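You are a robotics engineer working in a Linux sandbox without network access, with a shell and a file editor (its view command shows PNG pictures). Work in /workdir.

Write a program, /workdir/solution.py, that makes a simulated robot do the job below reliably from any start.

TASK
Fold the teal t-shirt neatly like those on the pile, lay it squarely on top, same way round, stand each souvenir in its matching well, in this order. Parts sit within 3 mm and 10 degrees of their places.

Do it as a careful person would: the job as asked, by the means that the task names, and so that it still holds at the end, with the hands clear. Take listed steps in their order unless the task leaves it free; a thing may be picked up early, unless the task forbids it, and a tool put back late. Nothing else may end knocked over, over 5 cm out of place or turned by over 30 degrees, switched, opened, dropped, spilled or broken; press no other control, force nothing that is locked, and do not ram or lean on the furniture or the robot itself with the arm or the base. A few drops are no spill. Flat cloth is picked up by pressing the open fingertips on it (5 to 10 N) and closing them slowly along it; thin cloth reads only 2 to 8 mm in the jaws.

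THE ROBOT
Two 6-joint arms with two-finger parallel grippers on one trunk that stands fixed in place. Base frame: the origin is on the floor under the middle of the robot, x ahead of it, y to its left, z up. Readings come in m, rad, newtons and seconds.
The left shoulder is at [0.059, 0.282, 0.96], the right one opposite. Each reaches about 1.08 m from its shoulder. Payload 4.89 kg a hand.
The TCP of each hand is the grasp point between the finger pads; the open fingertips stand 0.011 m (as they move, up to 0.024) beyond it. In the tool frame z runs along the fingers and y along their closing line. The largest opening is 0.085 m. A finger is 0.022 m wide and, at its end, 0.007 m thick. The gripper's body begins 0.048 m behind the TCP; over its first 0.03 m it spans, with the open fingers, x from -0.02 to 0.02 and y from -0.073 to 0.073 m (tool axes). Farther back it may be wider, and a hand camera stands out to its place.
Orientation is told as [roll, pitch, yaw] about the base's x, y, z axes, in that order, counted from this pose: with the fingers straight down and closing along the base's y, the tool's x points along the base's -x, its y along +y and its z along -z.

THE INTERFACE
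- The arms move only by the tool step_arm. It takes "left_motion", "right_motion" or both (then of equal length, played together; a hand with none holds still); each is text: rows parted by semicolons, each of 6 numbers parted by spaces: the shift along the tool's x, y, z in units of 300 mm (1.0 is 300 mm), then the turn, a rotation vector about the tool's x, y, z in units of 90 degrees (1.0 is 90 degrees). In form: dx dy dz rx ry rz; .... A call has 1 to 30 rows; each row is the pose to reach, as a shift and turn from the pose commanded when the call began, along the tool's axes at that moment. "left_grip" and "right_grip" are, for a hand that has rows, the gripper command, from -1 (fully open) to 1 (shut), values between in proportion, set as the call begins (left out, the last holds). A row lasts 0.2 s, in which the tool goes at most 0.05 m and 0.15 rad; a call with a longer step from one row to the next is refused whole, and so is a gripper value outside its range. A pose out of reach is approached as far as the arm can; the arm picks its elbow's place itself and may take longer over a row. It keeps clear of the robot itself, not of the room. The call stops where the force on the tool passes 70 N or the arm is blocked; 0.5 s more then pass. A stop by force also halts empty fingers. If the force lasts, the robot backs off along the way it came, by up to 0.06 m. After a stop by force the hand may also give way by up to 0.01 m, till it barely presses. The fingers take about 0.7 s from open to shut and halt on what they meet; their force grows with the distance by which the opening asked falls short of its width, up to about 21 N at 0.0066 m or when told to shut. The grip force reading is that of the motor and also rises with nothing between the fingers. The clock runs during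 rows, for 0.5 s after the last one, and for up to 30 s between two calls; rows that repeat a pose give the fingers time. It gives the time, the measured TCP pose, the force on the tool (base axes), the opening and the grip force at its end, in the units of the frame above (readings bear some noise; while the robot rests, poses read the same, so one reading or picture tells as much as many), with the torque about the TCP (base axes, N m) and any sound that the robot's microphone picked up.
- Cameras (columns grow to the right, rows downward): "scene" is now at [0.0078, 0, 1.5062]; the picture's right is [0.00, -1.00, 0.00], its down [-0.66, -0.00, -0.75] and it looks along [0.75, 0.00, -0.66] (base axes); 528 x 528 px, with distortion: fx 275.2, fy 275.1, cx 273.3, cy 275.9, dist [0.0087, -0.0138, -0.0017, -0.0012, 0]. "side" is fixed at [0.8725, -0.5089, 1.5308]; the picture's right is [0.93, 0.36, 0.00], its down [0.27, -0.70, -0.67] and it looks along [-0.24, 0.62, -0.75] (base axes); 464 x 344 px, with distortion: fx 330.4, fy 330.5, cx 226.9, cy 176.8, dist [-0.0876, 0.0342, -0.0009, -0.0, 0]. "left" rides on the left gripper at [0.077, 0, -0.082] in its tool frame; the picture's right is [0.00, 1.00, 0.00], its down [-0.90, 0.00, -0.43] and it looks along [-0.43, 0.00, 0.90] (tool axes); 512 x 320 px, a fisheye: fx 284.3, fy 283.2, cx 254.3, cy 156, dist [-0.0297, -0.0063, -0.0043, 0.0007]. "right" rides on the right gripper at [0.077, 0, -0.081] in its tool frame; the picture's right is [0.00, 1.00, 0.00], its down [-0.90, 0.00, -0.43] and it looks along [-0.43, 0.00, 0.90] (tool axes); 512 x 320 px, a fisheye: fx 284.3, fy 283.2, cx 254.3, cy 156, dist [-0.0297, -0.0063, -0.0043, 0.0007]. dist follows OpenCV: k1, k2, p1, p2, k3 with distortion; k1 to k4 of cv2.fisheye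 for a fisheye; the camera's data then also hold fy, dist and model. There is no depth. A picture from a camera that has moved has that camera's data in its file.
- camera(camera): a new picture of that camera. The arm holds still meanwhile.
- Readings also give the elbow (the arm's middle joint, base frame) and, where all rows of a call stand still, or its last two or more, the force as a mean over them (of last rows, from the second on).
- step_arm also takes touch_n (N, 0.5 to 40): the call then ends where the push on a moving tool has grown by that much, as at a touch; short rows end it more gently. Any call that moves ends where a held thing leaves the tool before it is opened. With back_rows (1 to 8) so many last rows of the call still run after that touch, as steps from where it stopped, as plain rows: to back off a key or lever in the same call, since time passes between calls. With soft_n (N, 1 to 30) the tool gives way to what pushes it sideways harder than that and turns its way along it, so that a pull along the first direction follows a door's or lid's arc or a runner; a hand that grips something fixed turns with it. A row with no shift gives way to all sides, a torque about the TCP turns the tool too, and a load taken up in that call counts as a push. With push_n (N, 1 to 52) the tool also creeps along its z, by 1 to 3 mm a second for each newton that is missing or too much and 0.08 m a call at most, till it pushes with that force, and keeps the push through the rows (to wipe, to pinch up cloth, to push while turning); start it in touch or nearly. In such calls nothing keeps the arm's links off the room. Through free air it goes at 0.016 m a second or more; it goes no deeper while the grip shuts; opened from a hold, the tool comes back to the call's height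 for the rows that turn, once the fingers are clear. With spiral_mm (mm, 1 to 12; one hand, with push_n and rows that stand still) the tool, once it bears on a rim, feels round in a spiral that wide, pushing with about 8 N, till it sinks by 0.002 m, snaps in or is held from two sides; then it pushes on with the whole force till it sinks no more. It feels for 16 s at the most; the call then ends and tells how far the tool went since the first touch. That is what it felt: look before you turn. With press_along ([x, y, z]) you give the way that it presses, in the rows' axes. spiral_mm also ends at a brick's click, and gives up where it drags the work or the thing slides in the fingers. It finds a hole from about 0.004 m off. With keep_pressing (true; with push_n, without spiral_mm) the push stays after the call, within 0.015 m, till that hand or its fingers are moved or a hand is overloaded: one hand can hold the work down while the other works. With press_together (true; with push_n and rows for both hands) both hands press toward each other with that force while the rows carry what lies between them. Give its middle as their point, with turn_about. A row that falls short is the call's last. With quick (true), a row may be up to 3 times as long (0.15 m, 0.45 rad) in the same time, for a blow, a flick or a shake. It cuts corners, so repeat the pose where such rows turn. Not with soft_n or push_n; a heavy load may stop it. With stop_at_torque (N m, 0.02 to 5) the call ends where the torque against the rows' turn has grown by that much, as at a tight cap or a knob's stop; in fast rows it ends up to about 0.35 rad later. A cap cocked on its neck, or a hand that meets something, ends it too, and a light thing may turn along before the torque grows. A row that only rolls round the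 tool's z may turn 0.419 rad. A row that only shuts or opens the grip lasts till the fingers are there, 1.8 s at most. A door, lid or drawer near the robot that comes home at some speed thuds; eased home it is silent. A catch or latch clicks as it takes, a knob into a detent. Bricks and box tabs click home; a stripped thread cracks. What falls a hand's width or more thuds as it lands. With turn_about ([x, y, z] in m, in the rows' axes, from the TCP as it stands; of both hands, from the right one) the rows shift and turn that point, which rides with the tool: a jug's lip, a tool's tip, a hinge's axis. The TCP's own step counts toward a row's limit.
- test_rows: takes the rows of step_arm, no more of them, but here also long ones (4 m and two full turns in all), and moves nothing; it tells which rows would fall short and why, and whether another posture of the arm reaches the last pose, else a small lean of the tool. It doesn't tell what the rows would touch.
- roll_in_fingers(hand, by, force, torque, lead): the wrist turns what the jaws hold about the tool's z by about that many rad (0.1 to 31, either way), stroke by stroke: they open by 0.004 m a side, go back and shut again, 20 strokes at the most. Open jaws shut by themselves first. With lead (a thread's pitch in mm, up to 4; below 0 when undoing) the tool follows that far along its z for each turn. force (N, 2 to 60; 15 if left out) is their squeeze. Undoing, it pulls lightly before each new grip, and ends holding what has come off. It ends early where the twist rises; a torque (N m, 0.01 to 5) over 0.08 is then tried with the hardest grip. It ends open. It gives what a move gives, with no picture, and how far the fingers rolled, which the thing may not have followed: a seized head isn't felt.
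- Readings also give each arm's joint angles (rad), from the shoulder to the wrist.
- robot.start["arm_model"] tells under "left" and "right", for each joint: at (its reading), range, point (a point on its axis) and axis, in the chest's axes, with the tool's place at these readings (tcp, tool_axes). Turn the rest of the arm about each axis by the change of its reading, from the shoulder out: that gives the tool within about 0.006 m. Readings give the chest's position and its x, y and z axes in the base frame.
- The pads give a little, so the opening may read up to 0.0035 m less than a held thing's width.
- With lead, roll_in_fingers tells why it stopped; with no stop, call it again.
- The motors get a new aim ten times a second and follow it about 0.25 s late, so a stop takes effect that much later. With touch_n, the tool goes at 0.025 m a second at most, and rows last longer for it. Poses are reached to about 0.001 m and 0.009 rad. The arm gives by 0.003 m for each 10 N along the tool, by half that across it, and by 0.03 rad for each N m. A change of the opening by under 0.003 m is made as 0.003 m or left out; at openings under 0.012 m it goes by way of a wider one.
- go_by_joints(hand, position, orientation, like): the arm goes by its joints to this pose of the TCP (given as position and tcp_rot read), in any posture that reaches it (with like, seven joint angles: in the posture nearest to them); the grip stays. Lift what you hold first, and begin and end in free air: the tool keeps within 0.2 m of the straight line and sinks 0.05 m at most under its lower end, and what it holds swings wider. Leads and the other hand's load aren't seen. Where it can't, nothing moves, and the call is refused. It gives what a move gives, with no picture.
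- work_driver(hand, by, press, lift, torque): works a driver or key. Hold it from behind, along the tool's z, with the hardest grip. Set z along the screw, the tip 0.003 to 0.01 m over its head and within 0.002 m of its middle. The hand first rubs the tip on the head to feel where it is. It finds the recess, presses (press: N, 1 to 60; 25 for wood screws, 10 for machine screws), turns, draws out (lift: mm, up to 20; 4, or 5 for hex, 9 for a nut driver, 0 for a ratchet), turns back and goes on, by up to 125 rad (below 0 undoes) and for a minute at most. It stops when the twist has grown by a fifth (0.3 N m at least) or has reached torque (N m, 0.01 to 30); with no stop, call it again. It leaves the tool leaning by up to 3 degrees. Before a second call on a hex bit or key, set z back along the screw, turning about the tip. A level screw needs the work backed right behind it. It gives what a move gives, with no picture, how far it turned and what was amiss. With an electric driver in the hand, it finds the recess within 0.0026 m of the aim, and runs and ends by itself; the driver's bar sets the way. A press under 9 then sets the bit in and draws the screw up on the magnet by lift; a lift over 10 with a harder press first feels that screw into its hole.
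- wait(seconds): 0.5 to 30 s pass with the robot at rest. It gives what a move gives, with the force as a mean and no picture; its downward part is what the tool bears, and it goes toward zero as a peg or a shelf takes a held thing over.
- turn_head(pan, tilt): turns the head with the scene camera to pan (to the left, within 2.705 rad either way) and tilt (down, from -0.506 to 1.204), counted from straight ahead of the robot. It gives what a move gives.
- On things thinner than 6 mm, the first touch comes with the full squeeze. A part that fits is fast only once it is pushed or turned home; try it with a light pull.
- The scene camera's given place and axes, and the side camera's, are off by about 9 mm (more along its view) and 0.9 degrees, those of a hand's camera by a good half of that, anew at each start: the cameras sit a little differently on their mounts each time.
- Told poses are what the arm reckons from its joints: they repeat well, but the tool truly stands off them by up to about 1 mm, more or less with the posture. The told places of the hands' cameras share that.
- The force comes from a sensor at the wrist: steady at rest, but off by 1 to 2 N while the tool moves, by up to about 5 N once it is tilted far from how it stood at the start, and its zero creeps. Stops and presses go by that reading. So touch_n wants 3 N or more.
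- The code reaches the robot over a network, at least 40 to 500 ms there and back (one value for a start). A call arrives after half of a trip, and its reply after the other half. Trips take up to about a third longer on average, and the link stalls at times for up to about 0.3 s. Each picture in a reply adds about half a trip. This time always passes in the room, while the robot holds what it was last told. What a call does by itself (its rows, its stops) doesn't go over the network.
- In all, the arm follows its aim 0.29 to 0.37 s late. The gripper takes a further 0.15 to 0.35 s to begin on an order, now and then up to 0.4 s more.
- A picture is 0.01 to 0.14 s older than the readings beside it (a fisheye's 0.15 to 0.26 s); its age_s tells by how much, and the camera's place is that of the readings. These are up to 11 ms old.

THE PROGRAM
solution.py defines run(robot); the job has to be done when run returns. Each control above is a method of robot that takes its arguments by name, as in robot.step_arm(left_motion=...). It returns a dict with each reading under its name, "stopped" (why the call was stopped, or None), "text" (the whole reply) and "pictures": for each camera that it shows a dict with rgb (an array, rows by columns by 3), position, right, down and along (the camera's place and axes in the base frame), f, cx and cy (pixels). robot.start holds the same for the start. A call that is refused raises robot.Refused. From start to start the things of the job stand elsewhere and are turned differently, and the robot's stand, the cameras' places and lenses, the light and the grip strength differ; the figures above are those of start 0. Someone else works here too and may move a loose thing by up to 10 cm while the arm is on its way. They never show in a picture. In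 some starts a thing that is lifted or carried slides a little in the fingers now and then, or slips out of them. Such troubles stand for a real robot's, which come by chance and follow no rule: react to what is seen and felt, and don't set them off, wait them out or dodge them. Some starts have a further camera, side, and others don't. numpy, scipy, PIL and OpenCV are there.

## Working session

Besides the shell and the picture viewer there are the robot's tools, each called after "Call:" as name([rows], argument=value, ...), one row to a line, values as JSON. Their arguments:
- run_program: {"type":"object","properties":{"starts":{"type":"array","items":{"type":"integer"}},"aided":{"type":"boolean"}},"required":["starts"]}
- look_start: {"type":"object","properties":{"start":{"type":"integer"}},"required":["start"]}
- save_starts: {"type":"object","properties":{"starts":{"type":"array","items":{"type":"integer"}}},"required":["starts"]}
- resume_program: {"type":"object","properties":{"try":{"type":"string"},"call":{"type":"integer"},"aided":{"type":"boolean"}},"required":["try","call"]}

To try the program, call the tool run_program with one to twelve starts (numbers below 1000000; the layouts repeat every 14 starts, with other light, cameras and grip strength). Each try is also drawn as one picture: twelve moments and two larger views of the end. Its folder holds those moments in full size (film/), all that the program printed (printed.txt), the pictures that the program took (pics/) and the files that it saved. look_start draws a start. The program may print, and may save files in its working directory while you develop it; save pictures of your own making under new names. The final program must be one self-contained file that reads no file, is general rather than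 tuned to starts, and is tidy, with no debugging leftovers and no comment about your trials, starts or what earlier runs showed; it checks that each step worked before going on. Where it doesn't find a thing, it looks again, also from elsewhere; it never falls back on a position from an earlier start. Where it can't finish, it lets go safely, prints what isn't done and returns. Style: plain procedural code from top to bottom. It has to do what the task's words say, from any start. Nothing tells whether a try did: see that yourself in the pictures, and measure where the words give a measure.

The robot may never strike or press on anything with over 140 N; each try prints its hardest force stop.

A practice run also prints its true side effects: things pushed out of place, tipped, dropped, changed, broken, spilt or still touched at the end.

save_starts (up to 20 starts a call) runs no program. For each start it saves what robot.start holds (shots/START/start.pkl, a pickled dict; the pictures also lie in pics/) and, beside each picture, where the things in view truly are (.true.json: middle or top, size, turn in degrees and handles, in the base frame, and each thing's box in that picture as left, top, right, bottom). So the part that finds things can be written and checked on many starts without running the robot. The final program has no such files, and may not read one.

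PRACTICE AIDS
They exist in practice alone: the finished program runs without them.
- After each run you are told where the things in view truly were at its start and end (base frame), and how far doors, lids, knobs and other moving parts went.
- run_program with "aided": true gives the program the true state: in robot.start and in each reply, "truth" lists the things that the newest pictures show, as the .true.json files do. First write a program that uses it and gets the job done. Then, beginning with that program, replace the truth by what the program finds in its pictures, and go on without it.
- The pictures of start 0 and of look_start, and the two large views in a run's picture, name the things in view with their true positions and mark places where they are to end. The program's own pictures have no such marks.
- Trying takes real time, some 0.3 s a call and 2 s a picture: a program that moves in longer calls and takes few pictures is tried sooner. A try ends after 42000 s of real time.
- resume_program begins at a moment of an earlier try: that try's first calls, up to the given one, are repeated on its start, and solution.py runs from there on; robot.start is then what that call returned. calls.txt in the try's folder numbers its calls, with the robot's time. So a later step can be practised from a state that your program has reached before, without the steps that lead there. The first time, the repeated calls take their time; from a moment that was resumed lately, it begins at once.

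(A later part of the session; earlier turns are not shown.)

```bash
cd /workdir; wc -l src/* dev/*
```

```text
   228 src/a_base.py
   175 src/b_vision.py
   219 src/c_things.py
   403 src/d_carry.py
   106 src/e_pile.py
   223 src/f_cloth.py
   144 src/g_fold.py
    49 src/z_dev.py
     3 dev/build.sh
    97 dev/clear0.py
    81 dev/cloth0.py
    86 dev/exp1.py
    78 dev/exp2.py
    19 dev/exp3.py
    26 dev/fake.py
    67 dev/fake2.py
    14 dev/first.py
    35 dev/fold0.py
   169 dev/lib.py
    47 dev/load.py
     9 dev/looks.py
    49 dev/main_cloth.py
    41 dev/main_rigid.py
     2 dev/mk.sh
    13 dev/multi.py
    20 dev/show.py
    25 dev/t1.py
     6 dev/t10.py
    21 dev/t11.py
    14 dev/t12.py
    24 dev/t13.py
    26 dev/t14.py
    28 dev/t15.py
    11 dev/t16.py
    20 dev/t17.py
    27 dev/t18.py
     6 dev/t19.py
    17 dev/t2.py
    12 dev/t20.py
    13 dev/t21.py
    25 dev/t22.py
    15 dev/t23.py
     9 dev/t24.py
     6 dev/t25.py
     7 dev/t3.py
    13 dev/t4.py
    34 dev/t5.py
    15 dev/t6.py
    10 dev/t7.py
    11 dev/t8.py
    18 dev/t9.py
    19 dev/top.py
  2835 total
```

```bash
cd /workdir; cat src/f_cloth.py; cat src/g_fold.py
```

```text
# ---------------------------------------------------------------- seeing and holding cloth

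MIDDLE = -0.02
WORK_AREA = (0.46, 1.16, -0.34, 0.4)


def cloth_points(pictures, box=WORK_AREA, z=TABLE + 0.003):
    """The places that the shirt covers, each judged by the picture that sees it best."""
    votes = 0
    for picture in pictures:
        bare = (np.abs(picture['red']) < 0.15) & (np.abs(picture['blue']) < 0.25) & (picture['light'] > -1.0)
        view, places = top_view(picture, teal(picture) - 1.0 * bare, box, 0.002, z)
        votes = votes + view / np.linalg.norm(places - picture['position'], axis=-1) ** 6
    patches = blobs(morph(morph(votes > 0, cv2.MORPH_CLOSE, 3), cv2.MORPH_OPEN, 3), 100)
    if not patches:
        raise Setback('the shirt is not in view')
    return places[binary_fill_holes(patches[0])] * [1, 1, 0]


def look_at_cloth(x=0.78, y=MIDDLE):
    """Pictures from both hands, side by side above a place."""
    travel({hand: within_reach(hand, (vec(x, y + SIDE[hand] * 0.15, 1.07), down(-SIDE[hand] * np.pi / 2, -0.08)))
            for hand in HANDS}, settle=2)
    return [photo(hand) for hand in HANDS]


def corner(points, way):
    """The cloth's farthest tip along a direction, and the direction from there into the cloth."""
    apart = np.linalg.norm(points - points[np.argmax(points @ way)], axis=1)
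    tip = points[(apart < 0.015) & (points @ way > (points @ way).max() - 0.002)].mean(axis=0)
    return tip, unit(points[apart < 0.045].mean(axis=0) - tip)


def holds(hand):
    return 0.0008 < opening(hand) < 0.02


def tips(hand):
    p, axes = aim(hand)
    return p + axes[:, 2] * tip_depth(0)


def pinch_pose(hand, spot, across, gap, floor=TABLE):
    """The pose with the open fingertips on a spot, closing across a direction as nearly as the arm's reach allows."""
    out = outward(hand, spot)
    for share, tilt in product((1, 0.7, 0.4, 0), np.arange(0, 0.9, 0.04)):
        yaw = out + wrap(bearing(across) - out, np.pi) * share
        tip = level(spot, floor + 0.011 * np.sin(tilt)) + heading(yaw) * min(0.03 * tilt, 0.007)
        p, axes = tips_at(tip, down(yaw, tilt), gap)
        if reachable(hand, p, axes) and reachable(hand, p + UP * 0.04, axes):
            return p, axes
    raise Setback('the shirt is out of reach')


def hover(poses, gap):
    above = {hand: (p + UP * 0.04, axes) for hand, (p, axes) in poses.items()}
    if not travel(above, 0.85, {hand: gap for hand in poses}, settle=2):
        raise Setback('the arms were held up')


def pinch(poses):
    """From just above, press the open fingertips on the cloth, close them and lift. Returns the hands that missed."""
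    free = {hand: force(hand)[2] for hand in poses}
    move({hand: [(p + UP * z, axes) for z in (0.012, 0.004, -0.0007)] for hand, (p, axes) in poses.items()}, 0.15, settle=1)
    for _ in range(4):
        push = {hand: force(hand)[2] - free[hand] for hand in poses}
        log('press', np.array(list(push.values())), np.array([1000 * (aim(h)[0][2] - poses[h][0][2]) for h in push]))  #D
        if all(5 < value < 11 for value in push.values()):
            break
        move({hand: (aim(hand)[0] + UP * (push[hand] - 7.5) * 0.00035, aim(hand)[1]) for hand in poses}, settle=1)
    for rows in (3, 2, 2):
        grip({hand: 0.0 for hand in poses}, rows)
        log('closed', {h: (opening(h), float(force(h)[2]), state['reading'][h + '_gripper_force']) for h in poses})  #D
        if all(opening(hand) < 0.007 for hand in poses):
            break
    move({hand: (aim(hand)[0] + UP * 0.015, aim(hand)[1]) for hand in poses}, 0.1)
    log('lifted', {h: opening(h) for h in poses})  #D
    return [hand for hand in poses if not holds(hand)]


def pinch_corners(corners, bite=0.014, gap=0.045):
    """Pinch tips of the cloth (hand -> tip and inward direction), each after a look from close by."""
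    for attempt in range(3):
        hover({hand: pinch_pose(hand, tip + inward * bite, inward, gap) for hand, (tip, inward) in corners.items()}, gap)
        poses = {}
        for hand, (tip, inward) in corners.items():
            box = tip[0] - 0.07, tip[0] + 0.07, tip[1] - 0.07, tip[1] + 0.07
            tip = corner(cloth_points([photo(hand)], box), -inward)[0]
            log('corner', hand, corners[hand][0], tip, inward); true_corner(tip)  #D
            corners[hand] = tip, inward
            poses[hand] = pinch_pose(hand, tip + inward * (bite + 0.005 * attempt), inward, gap)
        corners = {hand: corners[hand] for hand in pinch(poses)}
        if not corners:
            return
    raise Setback('cannot pinch the shirt')


def held_at(hand, tip, yaw, tilt):
    """The pose with the shut fingertips at a place, tilted at least so far and as far as the reach needs."""
    while tilt < 1.3 and posture(hand, *tips_at(tip, down(yaw, tilt)))[0] > 0.803:
        tilt += 0.03
    return tips_at(tip, down(yaw, tilt))


def both(x, height, width, inward, tilt, y=MIDDLE):
    """Poses of both hands abreast, turned toward each other."""
    return {hand: held_at(hand, vec(x, y + SIDE[hand] * width / 2, TABLE + height), -SIDE[hand] * inward, tilt) for hand in HANDS}


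def haul(steps, speed=0.22, settle=0):
    """Move hands that hold cloth through steps (hand -> pose), and check that they still hold it."""
    done = move({hand: [step[hand] for step in steps] for hand in steps[0]}, speed, 0.7, settle=settle)
    if not all(holds(hand) for hand in steps[0]):
        raise Setback('the shirt slipped out')
    if not done:
        raise Setback('the arms were held up')


def release(hands, gap=0.04):
    """Open the fingers and lift them off the cloth."""
    grip({hand: gap for hand in hands}, 2)
    move({hand: (aim(hand)[0] + UP * 0.03 - aim(hand)[1][:, 2] * 0.03, aim(hand)[1]) for hand in hands}, 0.15)


def draw_taut(x, height, least, most, inward, tilt):
    """Hold the shirt up and draw the hands apart till it pulls. Returns a width with a little slack."""
    haul([both(x, height, least, inward, tilt)], settle=2)
    log('before taut', least, force('left'), force('right'))  #D
    move(both(x, height, most, inward, tilt), 0.025, touch_n=3)
    log('taut', dist(tips('left'), tips('right')), force('left'), force('right'), opening('left'), opening('right')); views('taut')  #D
    return dist(tips('left'), tips('right')) - 0.012


def lay_away(length, end, width, inward):
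    """Lay the shirt, hanging so long, on the table while the hands move away to x = end."""
    start = end - length - 0.03
    haul([both(start, length + 0.04, width, inward, 0.6)], settle=3)
    haul([both(start + length * share, length * (1 - share) + 0.03, width, inward, 0.6 - 0.3 * share) for share in (0, 0.5, 0.8, 1)]
         + [both(end, 0.014, width, inward, 0.3)], 0.2)


# ---------------------------------------------------------------- opening the shirt out

def pick_up(ways):
    """Pinch with the right hand the first tip of the shirt that it reaches, looking along these headings."""
    points = cloth_points(look_at_cloth(y=-0.1), (0.5, 1.16, -0.4, 0.4))
    for way in ways:
        tip, inward = corner(points, heading(way))
        if dist(tip, arm_base('right')) < 1.0 and tip[0] > state['near'] + 0.02:
            make_way('right')
            return pinch_corners({'right': (tip, inward)}, 0.02)
    raise Setback('the shirt is out of reach')


def string_out():
    """Hang the shirt from the right hand and lay it from right to left like a rope. Returns its two ends."""
    make_way('right')
    lift = held_at('right', level(tips('right'), TABLE + 0.25), 0.6, 0.5)
    haul([{'right': lift}, {'right': held_at('right', vec(0.78, -0.29, TABLE + 0.62), 0.6, 0.9)}], 0.24, settle=4)
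    views('hang')  #D
    rope = [(vec(0.78, -0.29, 0.57), 0.9), (vec(0.81, -0.03, 0.3), 0.7), (vec(0.83, 0.22, 0.04), 0.4), (vec(0.83, 0.25, 0.014), 0.4)]
    haul([{'right': held_at('right', tip + UP * TABLE, 0.7, tilt)} for tip, tilt in rope], 0.24)
    release(['right'])
    travel({'right': (vec(0.78, MIDDLE - 0.15, 1.07), down(1.2))})
    points = cloth_points(look_at_cloth())
    views('rope')  #D
    return {'left': corner(points, LEFT), 'right': corner(points, heading(-1.15))}


def near_corners(points):
    return {hand: corner(points, unit(LEFT * SIDE[hand] - AHEAD)) for hand in HANDS}


def shows_hem(points):
    """Whether the cloth ends toward the robot in a straight edge between two square corners, as wide as the hem."""
    left, right = (tip for tip, _ in near_corners(points).values())
    across, half = unit(left - right), dist(left, right) / 2
    aside, inward = np.abs((points - (left + right) / 2) @ across), (points - left) @ np.cross(across, UP)
    band = inward < 0.13
    inside = band & (inward > -0.02) & (aside < half + 0.035)
    filled, stray = (inside & (aside < half)).sum() * 0.002 ** 2 / (0.26 * half), (band & ~inside).sum() * 0.002 ** 2
    log('hem?', 2 * half, filled, stray * 1e4)  #D
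    return 0.14 < half < 0.185 and filled > 0.9 and stray < 0.0006


def take_hem():
    """Take the shirt by two tips and lay it out, till the hem shows; then hold it up by the hem. Returns the width."""
    if not holds('right'):
        pick_up(np.radians([90, 135, 180, -135, -90]))
    corners = string_out()
    for _ in range(3):
        apart = dist(corners['left'][0], corners['right'][0])
        log('tips', apart)  #D
        pinch_corners(corners, 0.018)
        width = draw_taut(0.78, 0.39, min(apart, 0.53) - 0.03, 0.58, 1.0, 0.5)
        if width < 0.42:
            break
        DEV['tag'] = 'spread'  #D
        lay_away(0.35, state['near'] + 0.42, width, 0.6)
        release(HANDS)
        points = cloth_points(look_at_cloth())
        views('spread')  #D
        corners = near_corners(points)
        if shows_hem(points):
            apart = dist(corners['left'][0], corners['right'][0])
            DEV['tag'] = 'hem'  #D
            pinch_corners(corners)
            haul([both(0.76, 0.25, apart - 0.035, 0.7, 0.4)])
            return draw_taut(0.7, 0.53, apart - 0.035, 0.34, 0.7, 0.7)
        other = min(HANDS, key=lambda hand: (corners[hand][0] - LEFT * MIDDLE) @ (LEFT * SIDE[hand] - AHEAD))
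        corners[other] = corner(points, LEFT * SIDE[other])
    raise Setback('the shirt stays tangled')


def shows_print():
    """Whether the shirt, hanging by its hem, shows its print to the robot."""
    top = (tips('left') + tips('right')) / 2
    across, below = np.mgrid[-0.07:0.07:0.003, 0.23:0.38:0.003]
    picture = photo('scene')
    printed = 1 - sample(teal(picture), project(picture, top + np.stack([0 * below, across, -below], -1))).mean()
    log('print', printed)  #D
    return printed > 0.08

# ---------------------------------------------------------------- folding

SHIRT_LENGTH = 0.48


def arc(start, end, rise, shares):
    """Points of an arch from one place to another."""
    return [start + (end - start) * (1 - np.cos(np.pi * s)) / 2 + UP * rise * np.sin(np.pi * s) for s in shares]


def fold_hem(width):
    """Lay the shirt face down with the collar toward the robot, and turn the hem's corners in."""
    end = min(state['near'] + SHIRT_LENGTH - 0.01, 1.035)
    lay_away(SHIRT_LENGTH - 0.015, end, width, 0.5)
    views('laid')  #D
    if DEV.get('flat'): return release(HANDS)  #D
    radius = width / 2 - 0.095
    way = arc(vec(end, width / 2, 0.012), vec(end - 0.012, width / 2 - 2 * radius, 0.012), 0.8 * radius, (0.2, 0.4, 0.6, 0.8, 1))
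    haul([both(x, height, 2 * y, inward, 0.55) for (x, y, height), inward in zip(way, np.linspace(0.55, 0.8, 5))], 0.1)
    release(HANDS, 0.025)


def strip_frame(points):
    """The middle of the far end of the shirt, the direction from there to the collar, and the one to the left of it."""
    far = np.percentile(points[:, 0], 99)
    rows = [points[np.abs(points[:, 0] - far + back) < 0.004] for back in np.arange(0.02, 0.27, 0.02)]
    middles = np.array([(row[:, 0].mean(), (row[:, 1].min() + row[:, 1].max()) / 2) for row in rows if len(row)])
    slope, offset = np.polyfit(middles[:, 0], middles[:, 1], 1)
    along = -unit(vec(1, slope, 0))
    return vec(far, offset + slope * far, 0), along, np.cross(along, UP)


def turn_in(spots, lines, across):
    """Pinch the cloth at spots and turn it over lines (hand -> point), which run square to `across`."""
    poses = {hand: pinch_pose(hand, spot, np.cross(across, UP), 0.045) for hand, spot in spots.items()}
    hover(poses, 0.045)
    if pinch(poses):
        return release(spots)
    steps = [{} for _ in range(5)]
    for hand, spot in spots.items():
        radius = (spot - lines[hand]) @ across
        way = arc(level(spot, TABLE + 0.008), level(spot - 2 * radius * across, TABLE + 0.012), 0.85 * abs(radius), (0.2, 0.4, 0.6, 0.8, 1))
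        for step, tip, roll in zip(steps, way, (0.15, 0.3, 0.45, 0.55, 0.55)):
            step[hand] = tips_at(tip, spin(np.cross(UP, across) * roll * np.sign(radius)) @ poses[hand][1])
    haul(steps, 0.12)
    views('turned')  #D
    release(spots, 0.025)


def fold_sides():
    """Turn the sleeves in, so that the shirt becomes a strip."""
    for _ in range(1 if DEV.get('flat') else 2):
        points = cloth_points(look_at_cloth())
        views('sides')  #D
        end, along, left = strip_frame(points)
        down_it, aside = (points - end) @ along, (points - end) @ left
        spots, lines = {}, {}
        for hand in HANDS:
            out = aside * SIDE[hand]
            if out.max() > 0.125:
                where = np.average(down_it[out > 0.125], weights=(out[out > 0.125] - 0.12) ** 2)
                edge = min(out[np.abs(down_it - where) < 0.01].max(), 0.19)
                spots[hand] = end + along * where + left * SIDE[hand] * (edge - 0.012)
                lines[hand] = end + left * SIDE[hand] * 0.103
                log('side', hand, 'most', out.max(), 'at', where, edge)  #D
        if not spots:
            return points
        turn_in(spots, lines, left)
    return cloth_points(look_at_cloth())


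def fold_half(points):
    """Bring the strip's far end over to the collar."""
    end, along, left = strip_frame(points)
    down_it, aside = (points - end) @ along, (points - end) @ left
    spots = {hand: end + along * 0.018 + left * SIDE[hand] * ((aside * SIDE[hand])[down_it < 0.04].max() - 0.015) for hand in HANDS}
    poses = {hand: pinch_pose(hand, spot, heading(outward(hand, spot)), 0.05) for hand, spot in spots.items()}
    log('half', end, along, 'length', down_it.max(), spots)  #D
    hover(poses, 0.05)
    if pinch(poses):
        raise Setback('cannot pinch the hem')
    way = 2 * (SHIRT_LENGTH - FOLDED[0] - 0.018) - 0.01
    ways = {hand: arc(level(spot, TABLE + 0.012), level(spot + along * way, TABLE + 0.02), 0.36 * way, np.linspace(0.12, 1, 8))
            for hand, spot in spots.items()}
    haul([{hand: held_at(hand, ways[hand][k], outward(hand, spots[hand]), 0.55) for hand in HANDS} for k in range(8)], 0.18)
    views('halved')  #D
    release(HANDS, 0.03)


def packet_outline(points):
    """The middle of the packet's far edge, the direction from there to the robot's side, its length and its width."""
    angle = wrap(np.radians(cv2.minAreaRect(points[:, :2].astype(np.float32))[2]), np.pi / 2)
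    along, left = -heading(angle), heading(angle + np.pi / 2)
    (first, last), (right_edge, left_edge) = (np.percentile(points @ way, (1, 99)) for way in (along, left))
    return along * first + left * (right_edge + left_edge) / 2, along, last - first, left_edge - right_edge


def fetch_pile():
    """Draw the pile to where both hands reach it."""
    where = look_at_pile()
    home = state.setdefault('home', where)
    goal = vec(max(0.72, state['near'] + 0.125), -0.29, np.clip(home[2], 0, 0.3))
    for _ in range(3):
        if dist(where, goal) < 0.02 and abs(where[2] - goal[2]) < 0.1:
            break
        drag_pile(goal + vec(*unit(goal[:2] - where[:2]) * 0.02, 0.2 * (goal[2] - where[2])))
        where = look_at_pile()
        log('staged', where - goal)  #D


def lay_on_pile(points):
    """Take the packet by the ends of its fold and lay it on the pile, collar side up."""
    fold, along, length, width = packet_outline(points)
    log('packet', fold, along, length, width)  #D
    half, lean, pile = width / 2 - 0.02, 0.3, state['pile']

    def holding_fold(middle, yaw, tilt, gap=0.0):
        turn = spin(UP * yaw) @ spin(-LEFT * tilt)
        return {hand: tips_at(middle + heading(yaw + np.pi / 2) * SIDE[hand] * half, turn @ down(-SIDE[hand] * np.pi / 2, lean), gap)
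                for hand in HANDS}

    yaw = bearing(-along)
    poses = holding_fold(level(fold + along * 0.006, TABLE + 0.004), yaw, 0, 0.055)
    hover(poses, 0.055)
    [photo(h) for h in HANDS]  #D
    if pinch(poses):
        raise Setback('cannot pinch the fold')
    [photo(h) for h in HANDS]  #D
    haul([holding_fold(level(fold + along * back, TABLE + height), yaw, 0) for back, height in ((0.02, 0.08), (0.08, 0.2), (0.1, 0.28))], 0.15)
    views('packet')  #D

    def over_pile(ahead, height, tilt):
        return holding_fold(placed(vec(ahead, 0, height), pile, PILE_TOP), pile[2], tilt)

    near, far = -FOLDED[0] / 2 + 0.008, FOLDED[0] / 2
    haul([over_pile(0.0, 0.27, 0.7), over_pile(far + 0.02, 0.27, 1.1)], 0.15, settle=3)
    views('over')  #D
    haul([over_pile(far + 0.02, 0.225, 1.1), over_pile(0.02, 0.135, 0.95)], 0.12)
    views('laying')  #D
    haul([over_pile(near + 0.03, 0.035, 0.85), over_pile(near, 0.015, 0.85)], 0.12)
    views('lain')  #D
    grip({hand: 0.03 for hand in HANDS}, 2)
    move({hand: [over_pile(near - 0.04, 0.025, 0.85)[hand], over_pile(near - 0.06, 0.1, 0.6)[hand]] for hand in HANDS}, 0.12)
```

```bash
cd /workdir; cat src/a_base.py; cat dev/main_cloth.py; cat dev/build.sh; cat src/z_dev.py
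```

```text
"""Fold the teal t-shirt, lay it on the pile and stand the souvenirs in their wells.

The middle of the table is cleared first. The shirt is opened out by its corners, laid face down
and folded with both hands. The pile is slid within reach of both hands for the packet, then pile
and stand go back where they were and the souvenirs are set into their wells.
"""
from itertools import product

import cv2
import numpy as np
from scipy.ndimage import binary_fill_holes
from scipy.spatial.transform import Rotation

HANDS = ('left', 'right')
OTHER = {'left': 'right', 'right': 'left'}
SIDE = {'left': 1, 'right': -1}
AHEAD, LEFT, UP = np.eye(3)
FINGERS_DOWN = np.diag([-1.0, 1.0, -1.0])
WIDE = 0.085
TABLE = 0.74

state = {}


class Setback(Exception):
    """A step did not work out."""


# ---------------------------------------------------------------- geometry

def vec(*values):
    return np.array(values, float)


def unit(v):
    return np.asarray(v, float) / max(np.linalg.norm(v), 1e-12)


def dist(a, b):
    """Distance as seen from above."""
    return float(np.hypot(a[0] - b[0], a[1] - b[1]))


def level(p, z):
    return vec(p[0], p[1], z)


def heading(angle):
    return vec(np.cos(angle), np.sin(angle), 0)


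def bearing(v):
    return float(np.arctan2(v[1], v[0]))


def wrap(angle, period=2 * np.pi):
    return (angle + period / 2) % period - period / 2


def spin(rotvec):
    return Rotation.from_rotvec(np.asarray(rotvec, float)).as_matrix()


def angle_between(a, b):
    return Rotation.from_matrix(a.T @ b).magnitude()


def down(yaw=0.0, tilt=0.0, roll=0.0):
    """Tool axes with the fingers down, tilted toward the heading `yaw` and closing across it."""
    return Rotation.from_euler('xyz', [roll, -tilt, yaw]).as_matrix() @ FINGERS_DOWN


def blend(a, b, share):
    turn = Rotation.from_matrix(a[1].T @ b[1]).as_rotvec()
    return a[0] + (b[0] - a[0]) * share, a[1] @ spin(turn * share)


def tip_depth(opening):
    """How far the fingertips stand beyond the TCP."""
    return np.sqrt(0.0572 ** 2 - (opening / 2 - 0.0054) ** 2) - 0.0328


def tips_at(point, axes, opening=0.0):
    """The tool pose that puts the fingertips at a point."""
    return np.asarray(point, float) - axes[:, 2] * tip_depth(opening), axes


# ---------------------------------------------------------------- reach

def arm_base(hand):
    return vec(0.06, 0.42 * SIDE[hand], 0.96)


def outward(hand, p):
    return bearing(np.asarray(p) - arm_base(hand))


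def posture(hand, p, axes):
    """Stretch of the two long links, the three wrist angles and the height of the forearm's end, with the elbow up."""
    s, z = -SIDE[hand], axes[:, 2]
    wrist = np.asarray(p) - 0.242 * z - arm_base(hand)
    swing = bearing(wrist) - np.arcsin(np.clip(s * 0.134 / np.hypot(wrist[0], wrist[1]), -1, 1))
    u, v = heading(swing), heading(swing + np.pi / 2)
    link = unit(np.cross(z, v))
    x, y = (wrist - 0.1 * link) @ u, wrist[2] - 0.1 * link[2]
    stretch = np.hypot(x, y)
    elbow = np.arccos(np.clip((stretch ** 2 - 0.425 ** 2 - 0.392 ** 2) / (2 * 0.425 * 0.392), -1, 1))
    shoulder = np.arctan2(x, y) - np.arctan2(0.392 * np.sin(elbow), 0.425 + 0.392 * np.cos(elbow))
    pitch = shoulder + elbow + np.arctan2(link[2], link @ u)
    roll = s * np.arctan2(np.cross(link, -axes[:, 0]) @ z, link @ -axes[:, 0])
    return stretch, pitch, np.arccos(np.clip(s * z @ v, -1, 1)), roll, y + arm_base(hand)[2]


def reachable(hand, p, axes, limit=0.806):
    stretch, pitch, bend, roll, forearm = posture(hand, p, axes)
    joints_allow = -1.05 < pitch < 4.65 and 0.3 < bend < 2.84 and abs(roll) < 2.95
    return 0.2 < stretch < limit and joints_allow and forearm > TABLE + 0.11


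def raised(hand, pose, z):
    """The pose lifted toward the height z as far as the arm reaches."""
    for height in np.arange(z, pose[0][2], -0.01):
        if posture(hand, level(pose[0], height), pose[1])[0] < 0.809:
            return level(pose[0], height), pose[1]
    return pose


def least_tilt(hand, tip, yaw, rise=0.04):
    """The least tilt toward the heading `yaw` with which the fingertips reach a place, or None."""
    for tilt in np.arange(0, 0.8, 0.04):
        if reachable(hand, *tips_at(tip + UP * rise, down(yaw, tilt))):
            return tilt
    return None


# ---------------------------------------------------------------- motion

def call(control, **arguments):
    reply = getattr(state['robot'], control)(**arguments)
    if 'left_position' in reply:
        state['reading'] = reply
    return reply


def measured(hand):
    roll, pitch, yaw = state['reading'][hand + '_tcp_rot']
    return np.array(state['reading'][hand + '_position']), down(yaw, -pitch, roll)


def opening(hand):
    return state['reading'][hand + '_grip_width']


def force(hand):
    return np.array(state['reading'][hand + '_force'])


def aim(hand):
    """The pose that the hand was last sent to."""
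    return state['aim'][hand]


def play(paths, grips=None, **options):
    """One call of step_arm through the given poses. Tells whether it ran to its end."""
    for hand, path in paths.items():
        origin, axes = aim(hand)
        rows = [np.r_[axes.T @ (p - origin) / 0.3, Rotation.from_matrix(axes.T @ r).as_rotvec() / (np.pi / 2)]
                for p, r in path]
        options[hand + '_motion'] = ';'.join(' '.join('%.5f' % value for value in row) for row in rows)
        if grips and hand in grips:
            options[hand + '_grip'] = float(np.clip(1 - 2 * grips[hand] / WIDE, -1, 1))
    reply = call('step_arm', **options)
    done = not reply['stopped'] and 'out of reach' not in reply['text']
    for hand, path in paths.items():
        kept = done and 'push_n' not in options and np.linalg.norm(measured(hand)[0] - path[-1][0]) < 0.02
        state['aim'][hand] = path[-1] if kept else measured(hand)
    check_reply(reply, paths, done)  #D
    return done


def move(ways, speed=0.2, turn=0.7, grips=None, settle=0, **options):
    """Move hands together through poses (hand -> pose or list of poses), in m/s and rad/s."""
    ways = {hand: way if isinstance(way, list) else [way] for hand, way in ways.items()}
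    paths = {hand: [aim(hand)] for hand in ways}
    for goals in zip(*ways.values()):
        legs = [(paths[hand][-1], goal) for hand, goal in zip(ways, goals)]
        seconds = max(max(np.linalg.norm(b[0] - a[0]) / speed, angle_between(a[1], b[1]) / turn) for a, b in legs)
        rows = int(np.ceil(seconds / 0.2 - 1e-4))
        for hand, (a, b) in zip(ways, legs):
            paths[hand] += [blend(a, b, (k + 1) / rows) for k in range(rows)]
    paths = {hand: (path[1:] or path) + path[-1:] * settle for hand, path in paths.items()}
    if speed > 0.24 or turn > 0.74:
        options['quick'] = True
    for first in range(0, len(next(iter(paths.values()))), 30):
        if not play({hand: path[first:first + 30] for hand, path in paths.items()}, grips, **options):
            return False
        grips = None
    return True


def grip(grips, rows=3):
    return play({hand: [aim(hand)] * rows for hand in grips}, grips)


def travel(goals, height=0.86, grips=None, speed=0.35, settle=0):
    """Take hands to poses by going up, across and down, never rolling a wrist through its stop."""
    ways = {}
    for hand, goal in goals.items():
        start, end = raised(hand, aim(hand), height), raised(hand, goal, height)
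        middle = blend(start, end, 0.5)
        rolls = [posture(hand, *blend(start, end, s))[3] for s in np.linspace(0, 1, 12)]
        if np.abs(np.diff(rolls)).max() > 2.0:
            middle = middle[0], middle[1] @ spin(UP * np.pi)
        ways[hand] = [start, within_reach(hand, middle), end, goal]
    return move(ways, speed, 1.3, grips, settle)


def within_reach(hand, pose):
    """The pose drawn back toward the arm's base until the arm reaches it."""
    p, axes = pose
    while posture(hand, p, axes)[0] > 0.81 and dist(p, arm_base(hand)) > 0.5:
        p = p - heading(outward(hand, p)) * 0.01
    return p, axes


def rest_pose(hand):
    return vec(0.55, 0.42 * SIDE[hand], 1.03), down()


def run(robot):
    state.update(robot=robot, reading=robot.start, mount={}, table_colour={}, seated=[], heap=[])
    state['aim'] = {hand: measured(hand) for hand in HANDS}
    try: job()
    except Exception as e:
        log(traceback.format_exc()); print('FAILED', DEV['tag'], repr(e))
def put_down():
    hands = [hand for hand in HANDS if holds(hand)]
    if hands:
        move({hand: [raised(hand, aim(hand), TABLE + 0.15), both(0.8, 0.15, 0.2, 0.6, 0.5)[hand], both(0.8, 0.05, 0.2, 0.6, 0.5)[hand]] for hand in hands})
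    release(HANDS)
def job():
    tag('calib')
    move({h: (vec(0.66, 0.3 * SIDE[h], 1.08), down(0, 0.5)) for h in HANDS}, 0.35, 1.3, settle=2)
    for h in HANDS:
        e, ok = mount_error(photo(h), opening(h)); state['mount'][h] = e
    state['near'], state['left'] = table_edges(photo('scene')); log('edges scene', state['near'], state['left'])
    state['heap'] = np.unique(np.round(cloth_points(look_at_cloth(y=-0.1))[:, :2] / 0.016), axis=0) * 0.016
    tag('survey'); survey(list(SOUVENIRS) + ['stand'])
    home = state['stand']; goal = vec(0.93, max(0.355, home[1]), home[2])
    tag('clear'); clear_lane(goal, 0.29); slide_stand(goal, 0.02); state['heap'] = []
    LP = [0.5346, 0.6668, 0.5821, 0.556, 0.683, 0.5193, 0.5957, 0.5092, 0.6646, 0.629, 0.5397, 0.6048]
    k = int(np.argmin(np.abs(np.array(LP) - state['robot'].start['left_position'][0]))); DEV['flat'] = k % 2
    for attempt in range(2):
        try:
            tag('rope'); width = take_hem()
            if not shows_print(): break
            log('PRINT SHOWS'); print('print shows'); return
        except Setback as e:
            log('SETBACK', e); print(DEV['tag'], e); views('setback')
            if DEV['tag'] != 'rope': return
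            put_down()
    else: return
    tag('foldhem'); fold_hem(width)
    if DEV['flat']:
        for where in (0.365, 0.05):
            tag('flat'); points = cloth_points(look_at_cloth()); views('flat')
            if where > 0.3: end, along, left = strip_frame(points)
            down_it, aside = (points - end) @ along, (points - end) @ left
            spots = {h: end + along * where + left * SIDE[h] * (min((aside * SIDE[h])[np.abs(down_it - where) < 0.01].max(), 0.19) - 0.012) for h in HANDS}
            log('spots', spots); turn_in(spots, {h: end + left * SIDE[h] * (0.103 if where > 0.3 else 0.098) for h in HANDS}, left)
    tag('sides'); points = fold_sides()
    tag('half'); fold_half(points)
    points = cloth_points(look_at_cloth(0.72)); views('packet')
    tag('fetch'); fetch_pile()
    tag('lay'); lay_on_pile(points)
    tag('result'); look_at_cloth(0.72, -0.25); views('result')
    print('done', state['reading']['t'])
#!/bin/bash
# dev/build.sh MAIN : dev build
cd /workdir; cat src/[a-y]_*.py src/z_dev.py "$@" > solution.py; python3 -c "import ast;ast.parse(open('/workdir/solution.py').read())"


# ---------------------------------------------------------------- dev hooks
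import pickle, time, traceback
DEV = dict(n=0, tag='', truth={}, t0=time.time())
def log(*a):
    with open('log.txt', 'a') as f: print('[%.1f|%d]' % (state['reading']['t'], time.time() - DEV['t0']), *[np.round(x, 4).tolist() if isinstance(x, (np.ndarray, float, np.floating)) else x for x in a], file=f)
def tag(t):
    DEV['tag'] = t; log('==', t)
def check_reply(r, paths, done):
    keys = ('_mean force', '_position', '_tcp_rot', '_force', '_torque', '_width', '_joint', '_elbow', 'chest', 'head pan', 'joints allow')
    nt = [l for l in r['text'].split('\n') if not (any(k in l[:26] for k in keys) or l.startswith('t: '))]
    for h, p in paths.items():
        e, a = np.linalg.norm(measured(h)[0] - p[-1][0]), angle_between(measured(h)[1], p[-1][1])
        if done and (e > 0.005 or a > 0.04): log('   off', h, e, a, force(h))
    if nt or r['stopped'] or not done: log('   !!', done, (r['stopped'] or '')[:90], [x[:170] for x in nt if x != r['stopped']])
_call = call
def call(control, **arguments):
    r = _call(control, **arguments)
    if control == 'camera':
        DEV['last'] = r.get('truth') or []
        DEV['truth'].update({(t['name'].split()[-1] if 'folded' not in t['name'] else 'pile'): t for t in DEV['last'][::-1]})
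    return r
def keep(camera, picture):
    DEV['n'] += 1
    pickle.dump(dict(picture, truth=DEV['last'], mount=dict(state['mount']), state={k: v for k, v in state['reading'].items() if k not in ('pictures', 'truth', 'text', 'arm_model')}), open('s%03d_%s_%s.pkl' % (DEV['n'], DEV['tag'], camera), 'wb'))
def compare(name):
    t = DEV['truth'].get(name); w = state[name]['where'] if name in SOUVENIRS else state[name]
    extra = ['misfit %.2f' % (state[name]['misfit'] * 1000), '' if state[name]['rest'] is UPRIGHT else 'LYING'] if name in SOUVENIRS else []
    if t and name == 'pile': t = max([x for x in DEV['last'] if 'folded' in x['name']] or [t], key=lambda x: x['centre'][2])
    if t: log('  see', name, w, 'err', np.round((w[:2] - t['centre'][:2]) * 1000, 1), round(float(np.degrees(wrap(w[2] - np.radians(t.get('yaw', 0)), np.pi / 2))), 1), 'tilt', t.get('tilt'), *extra)
    else: log('  see', name, w, *extra)
def inspect(hand, name):
    photo(hand); t, s = DEV['truth'].get(name), DEV['truth'].get('stand')
    if t and s:
        w = placed(vec(*SOUVENIRS[name]['well'], 0), vec(*s['centre'][:2], np.radians(s['yaw'])), 0)
        log('  true', name, np.array(t['centre']) - w, t.get('yaw'), s['yaw'], 'tilt', t.get('tilt'), 'in tool', measured(hand)[1].T @ (t['centre'] - measured(hand)[0]))
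def views(t):
    old = DEV['tag']; DEV['tag'] = old + '-' + t
    photo('scene'); s = DEV['truth'].get('t-shirt') or {}
    if DEV.get('side', True):
        try: photo('side')
        except Exception: DEV['side'] = False
    log('  view', t, {k: v for k, v in s.items() if k in ('own_corners', 'neck', 'size', 'centre', 'top_z', 'lies_open', 'yaw')})
    DEV['tag'] = old
def true_corner(p):
    s = DEV['truth'].get('t-shirt')
    if s and 'own_corners' in s:
        C = np.array(s['own_corners']); i = int(np.argmin(np.hypot(*(C[:, :2] - p[:2]).T))); log('  nearest corner', i, C[i] - p)
```

```bash
cd /workdir; sed -i 's/stray < 0.0006/stray < 0.0009/' src/f_cloth.py; dev/build.sh dev/main_cloth.py; wc -l solution.py
```

```text
1596 solution.py
```

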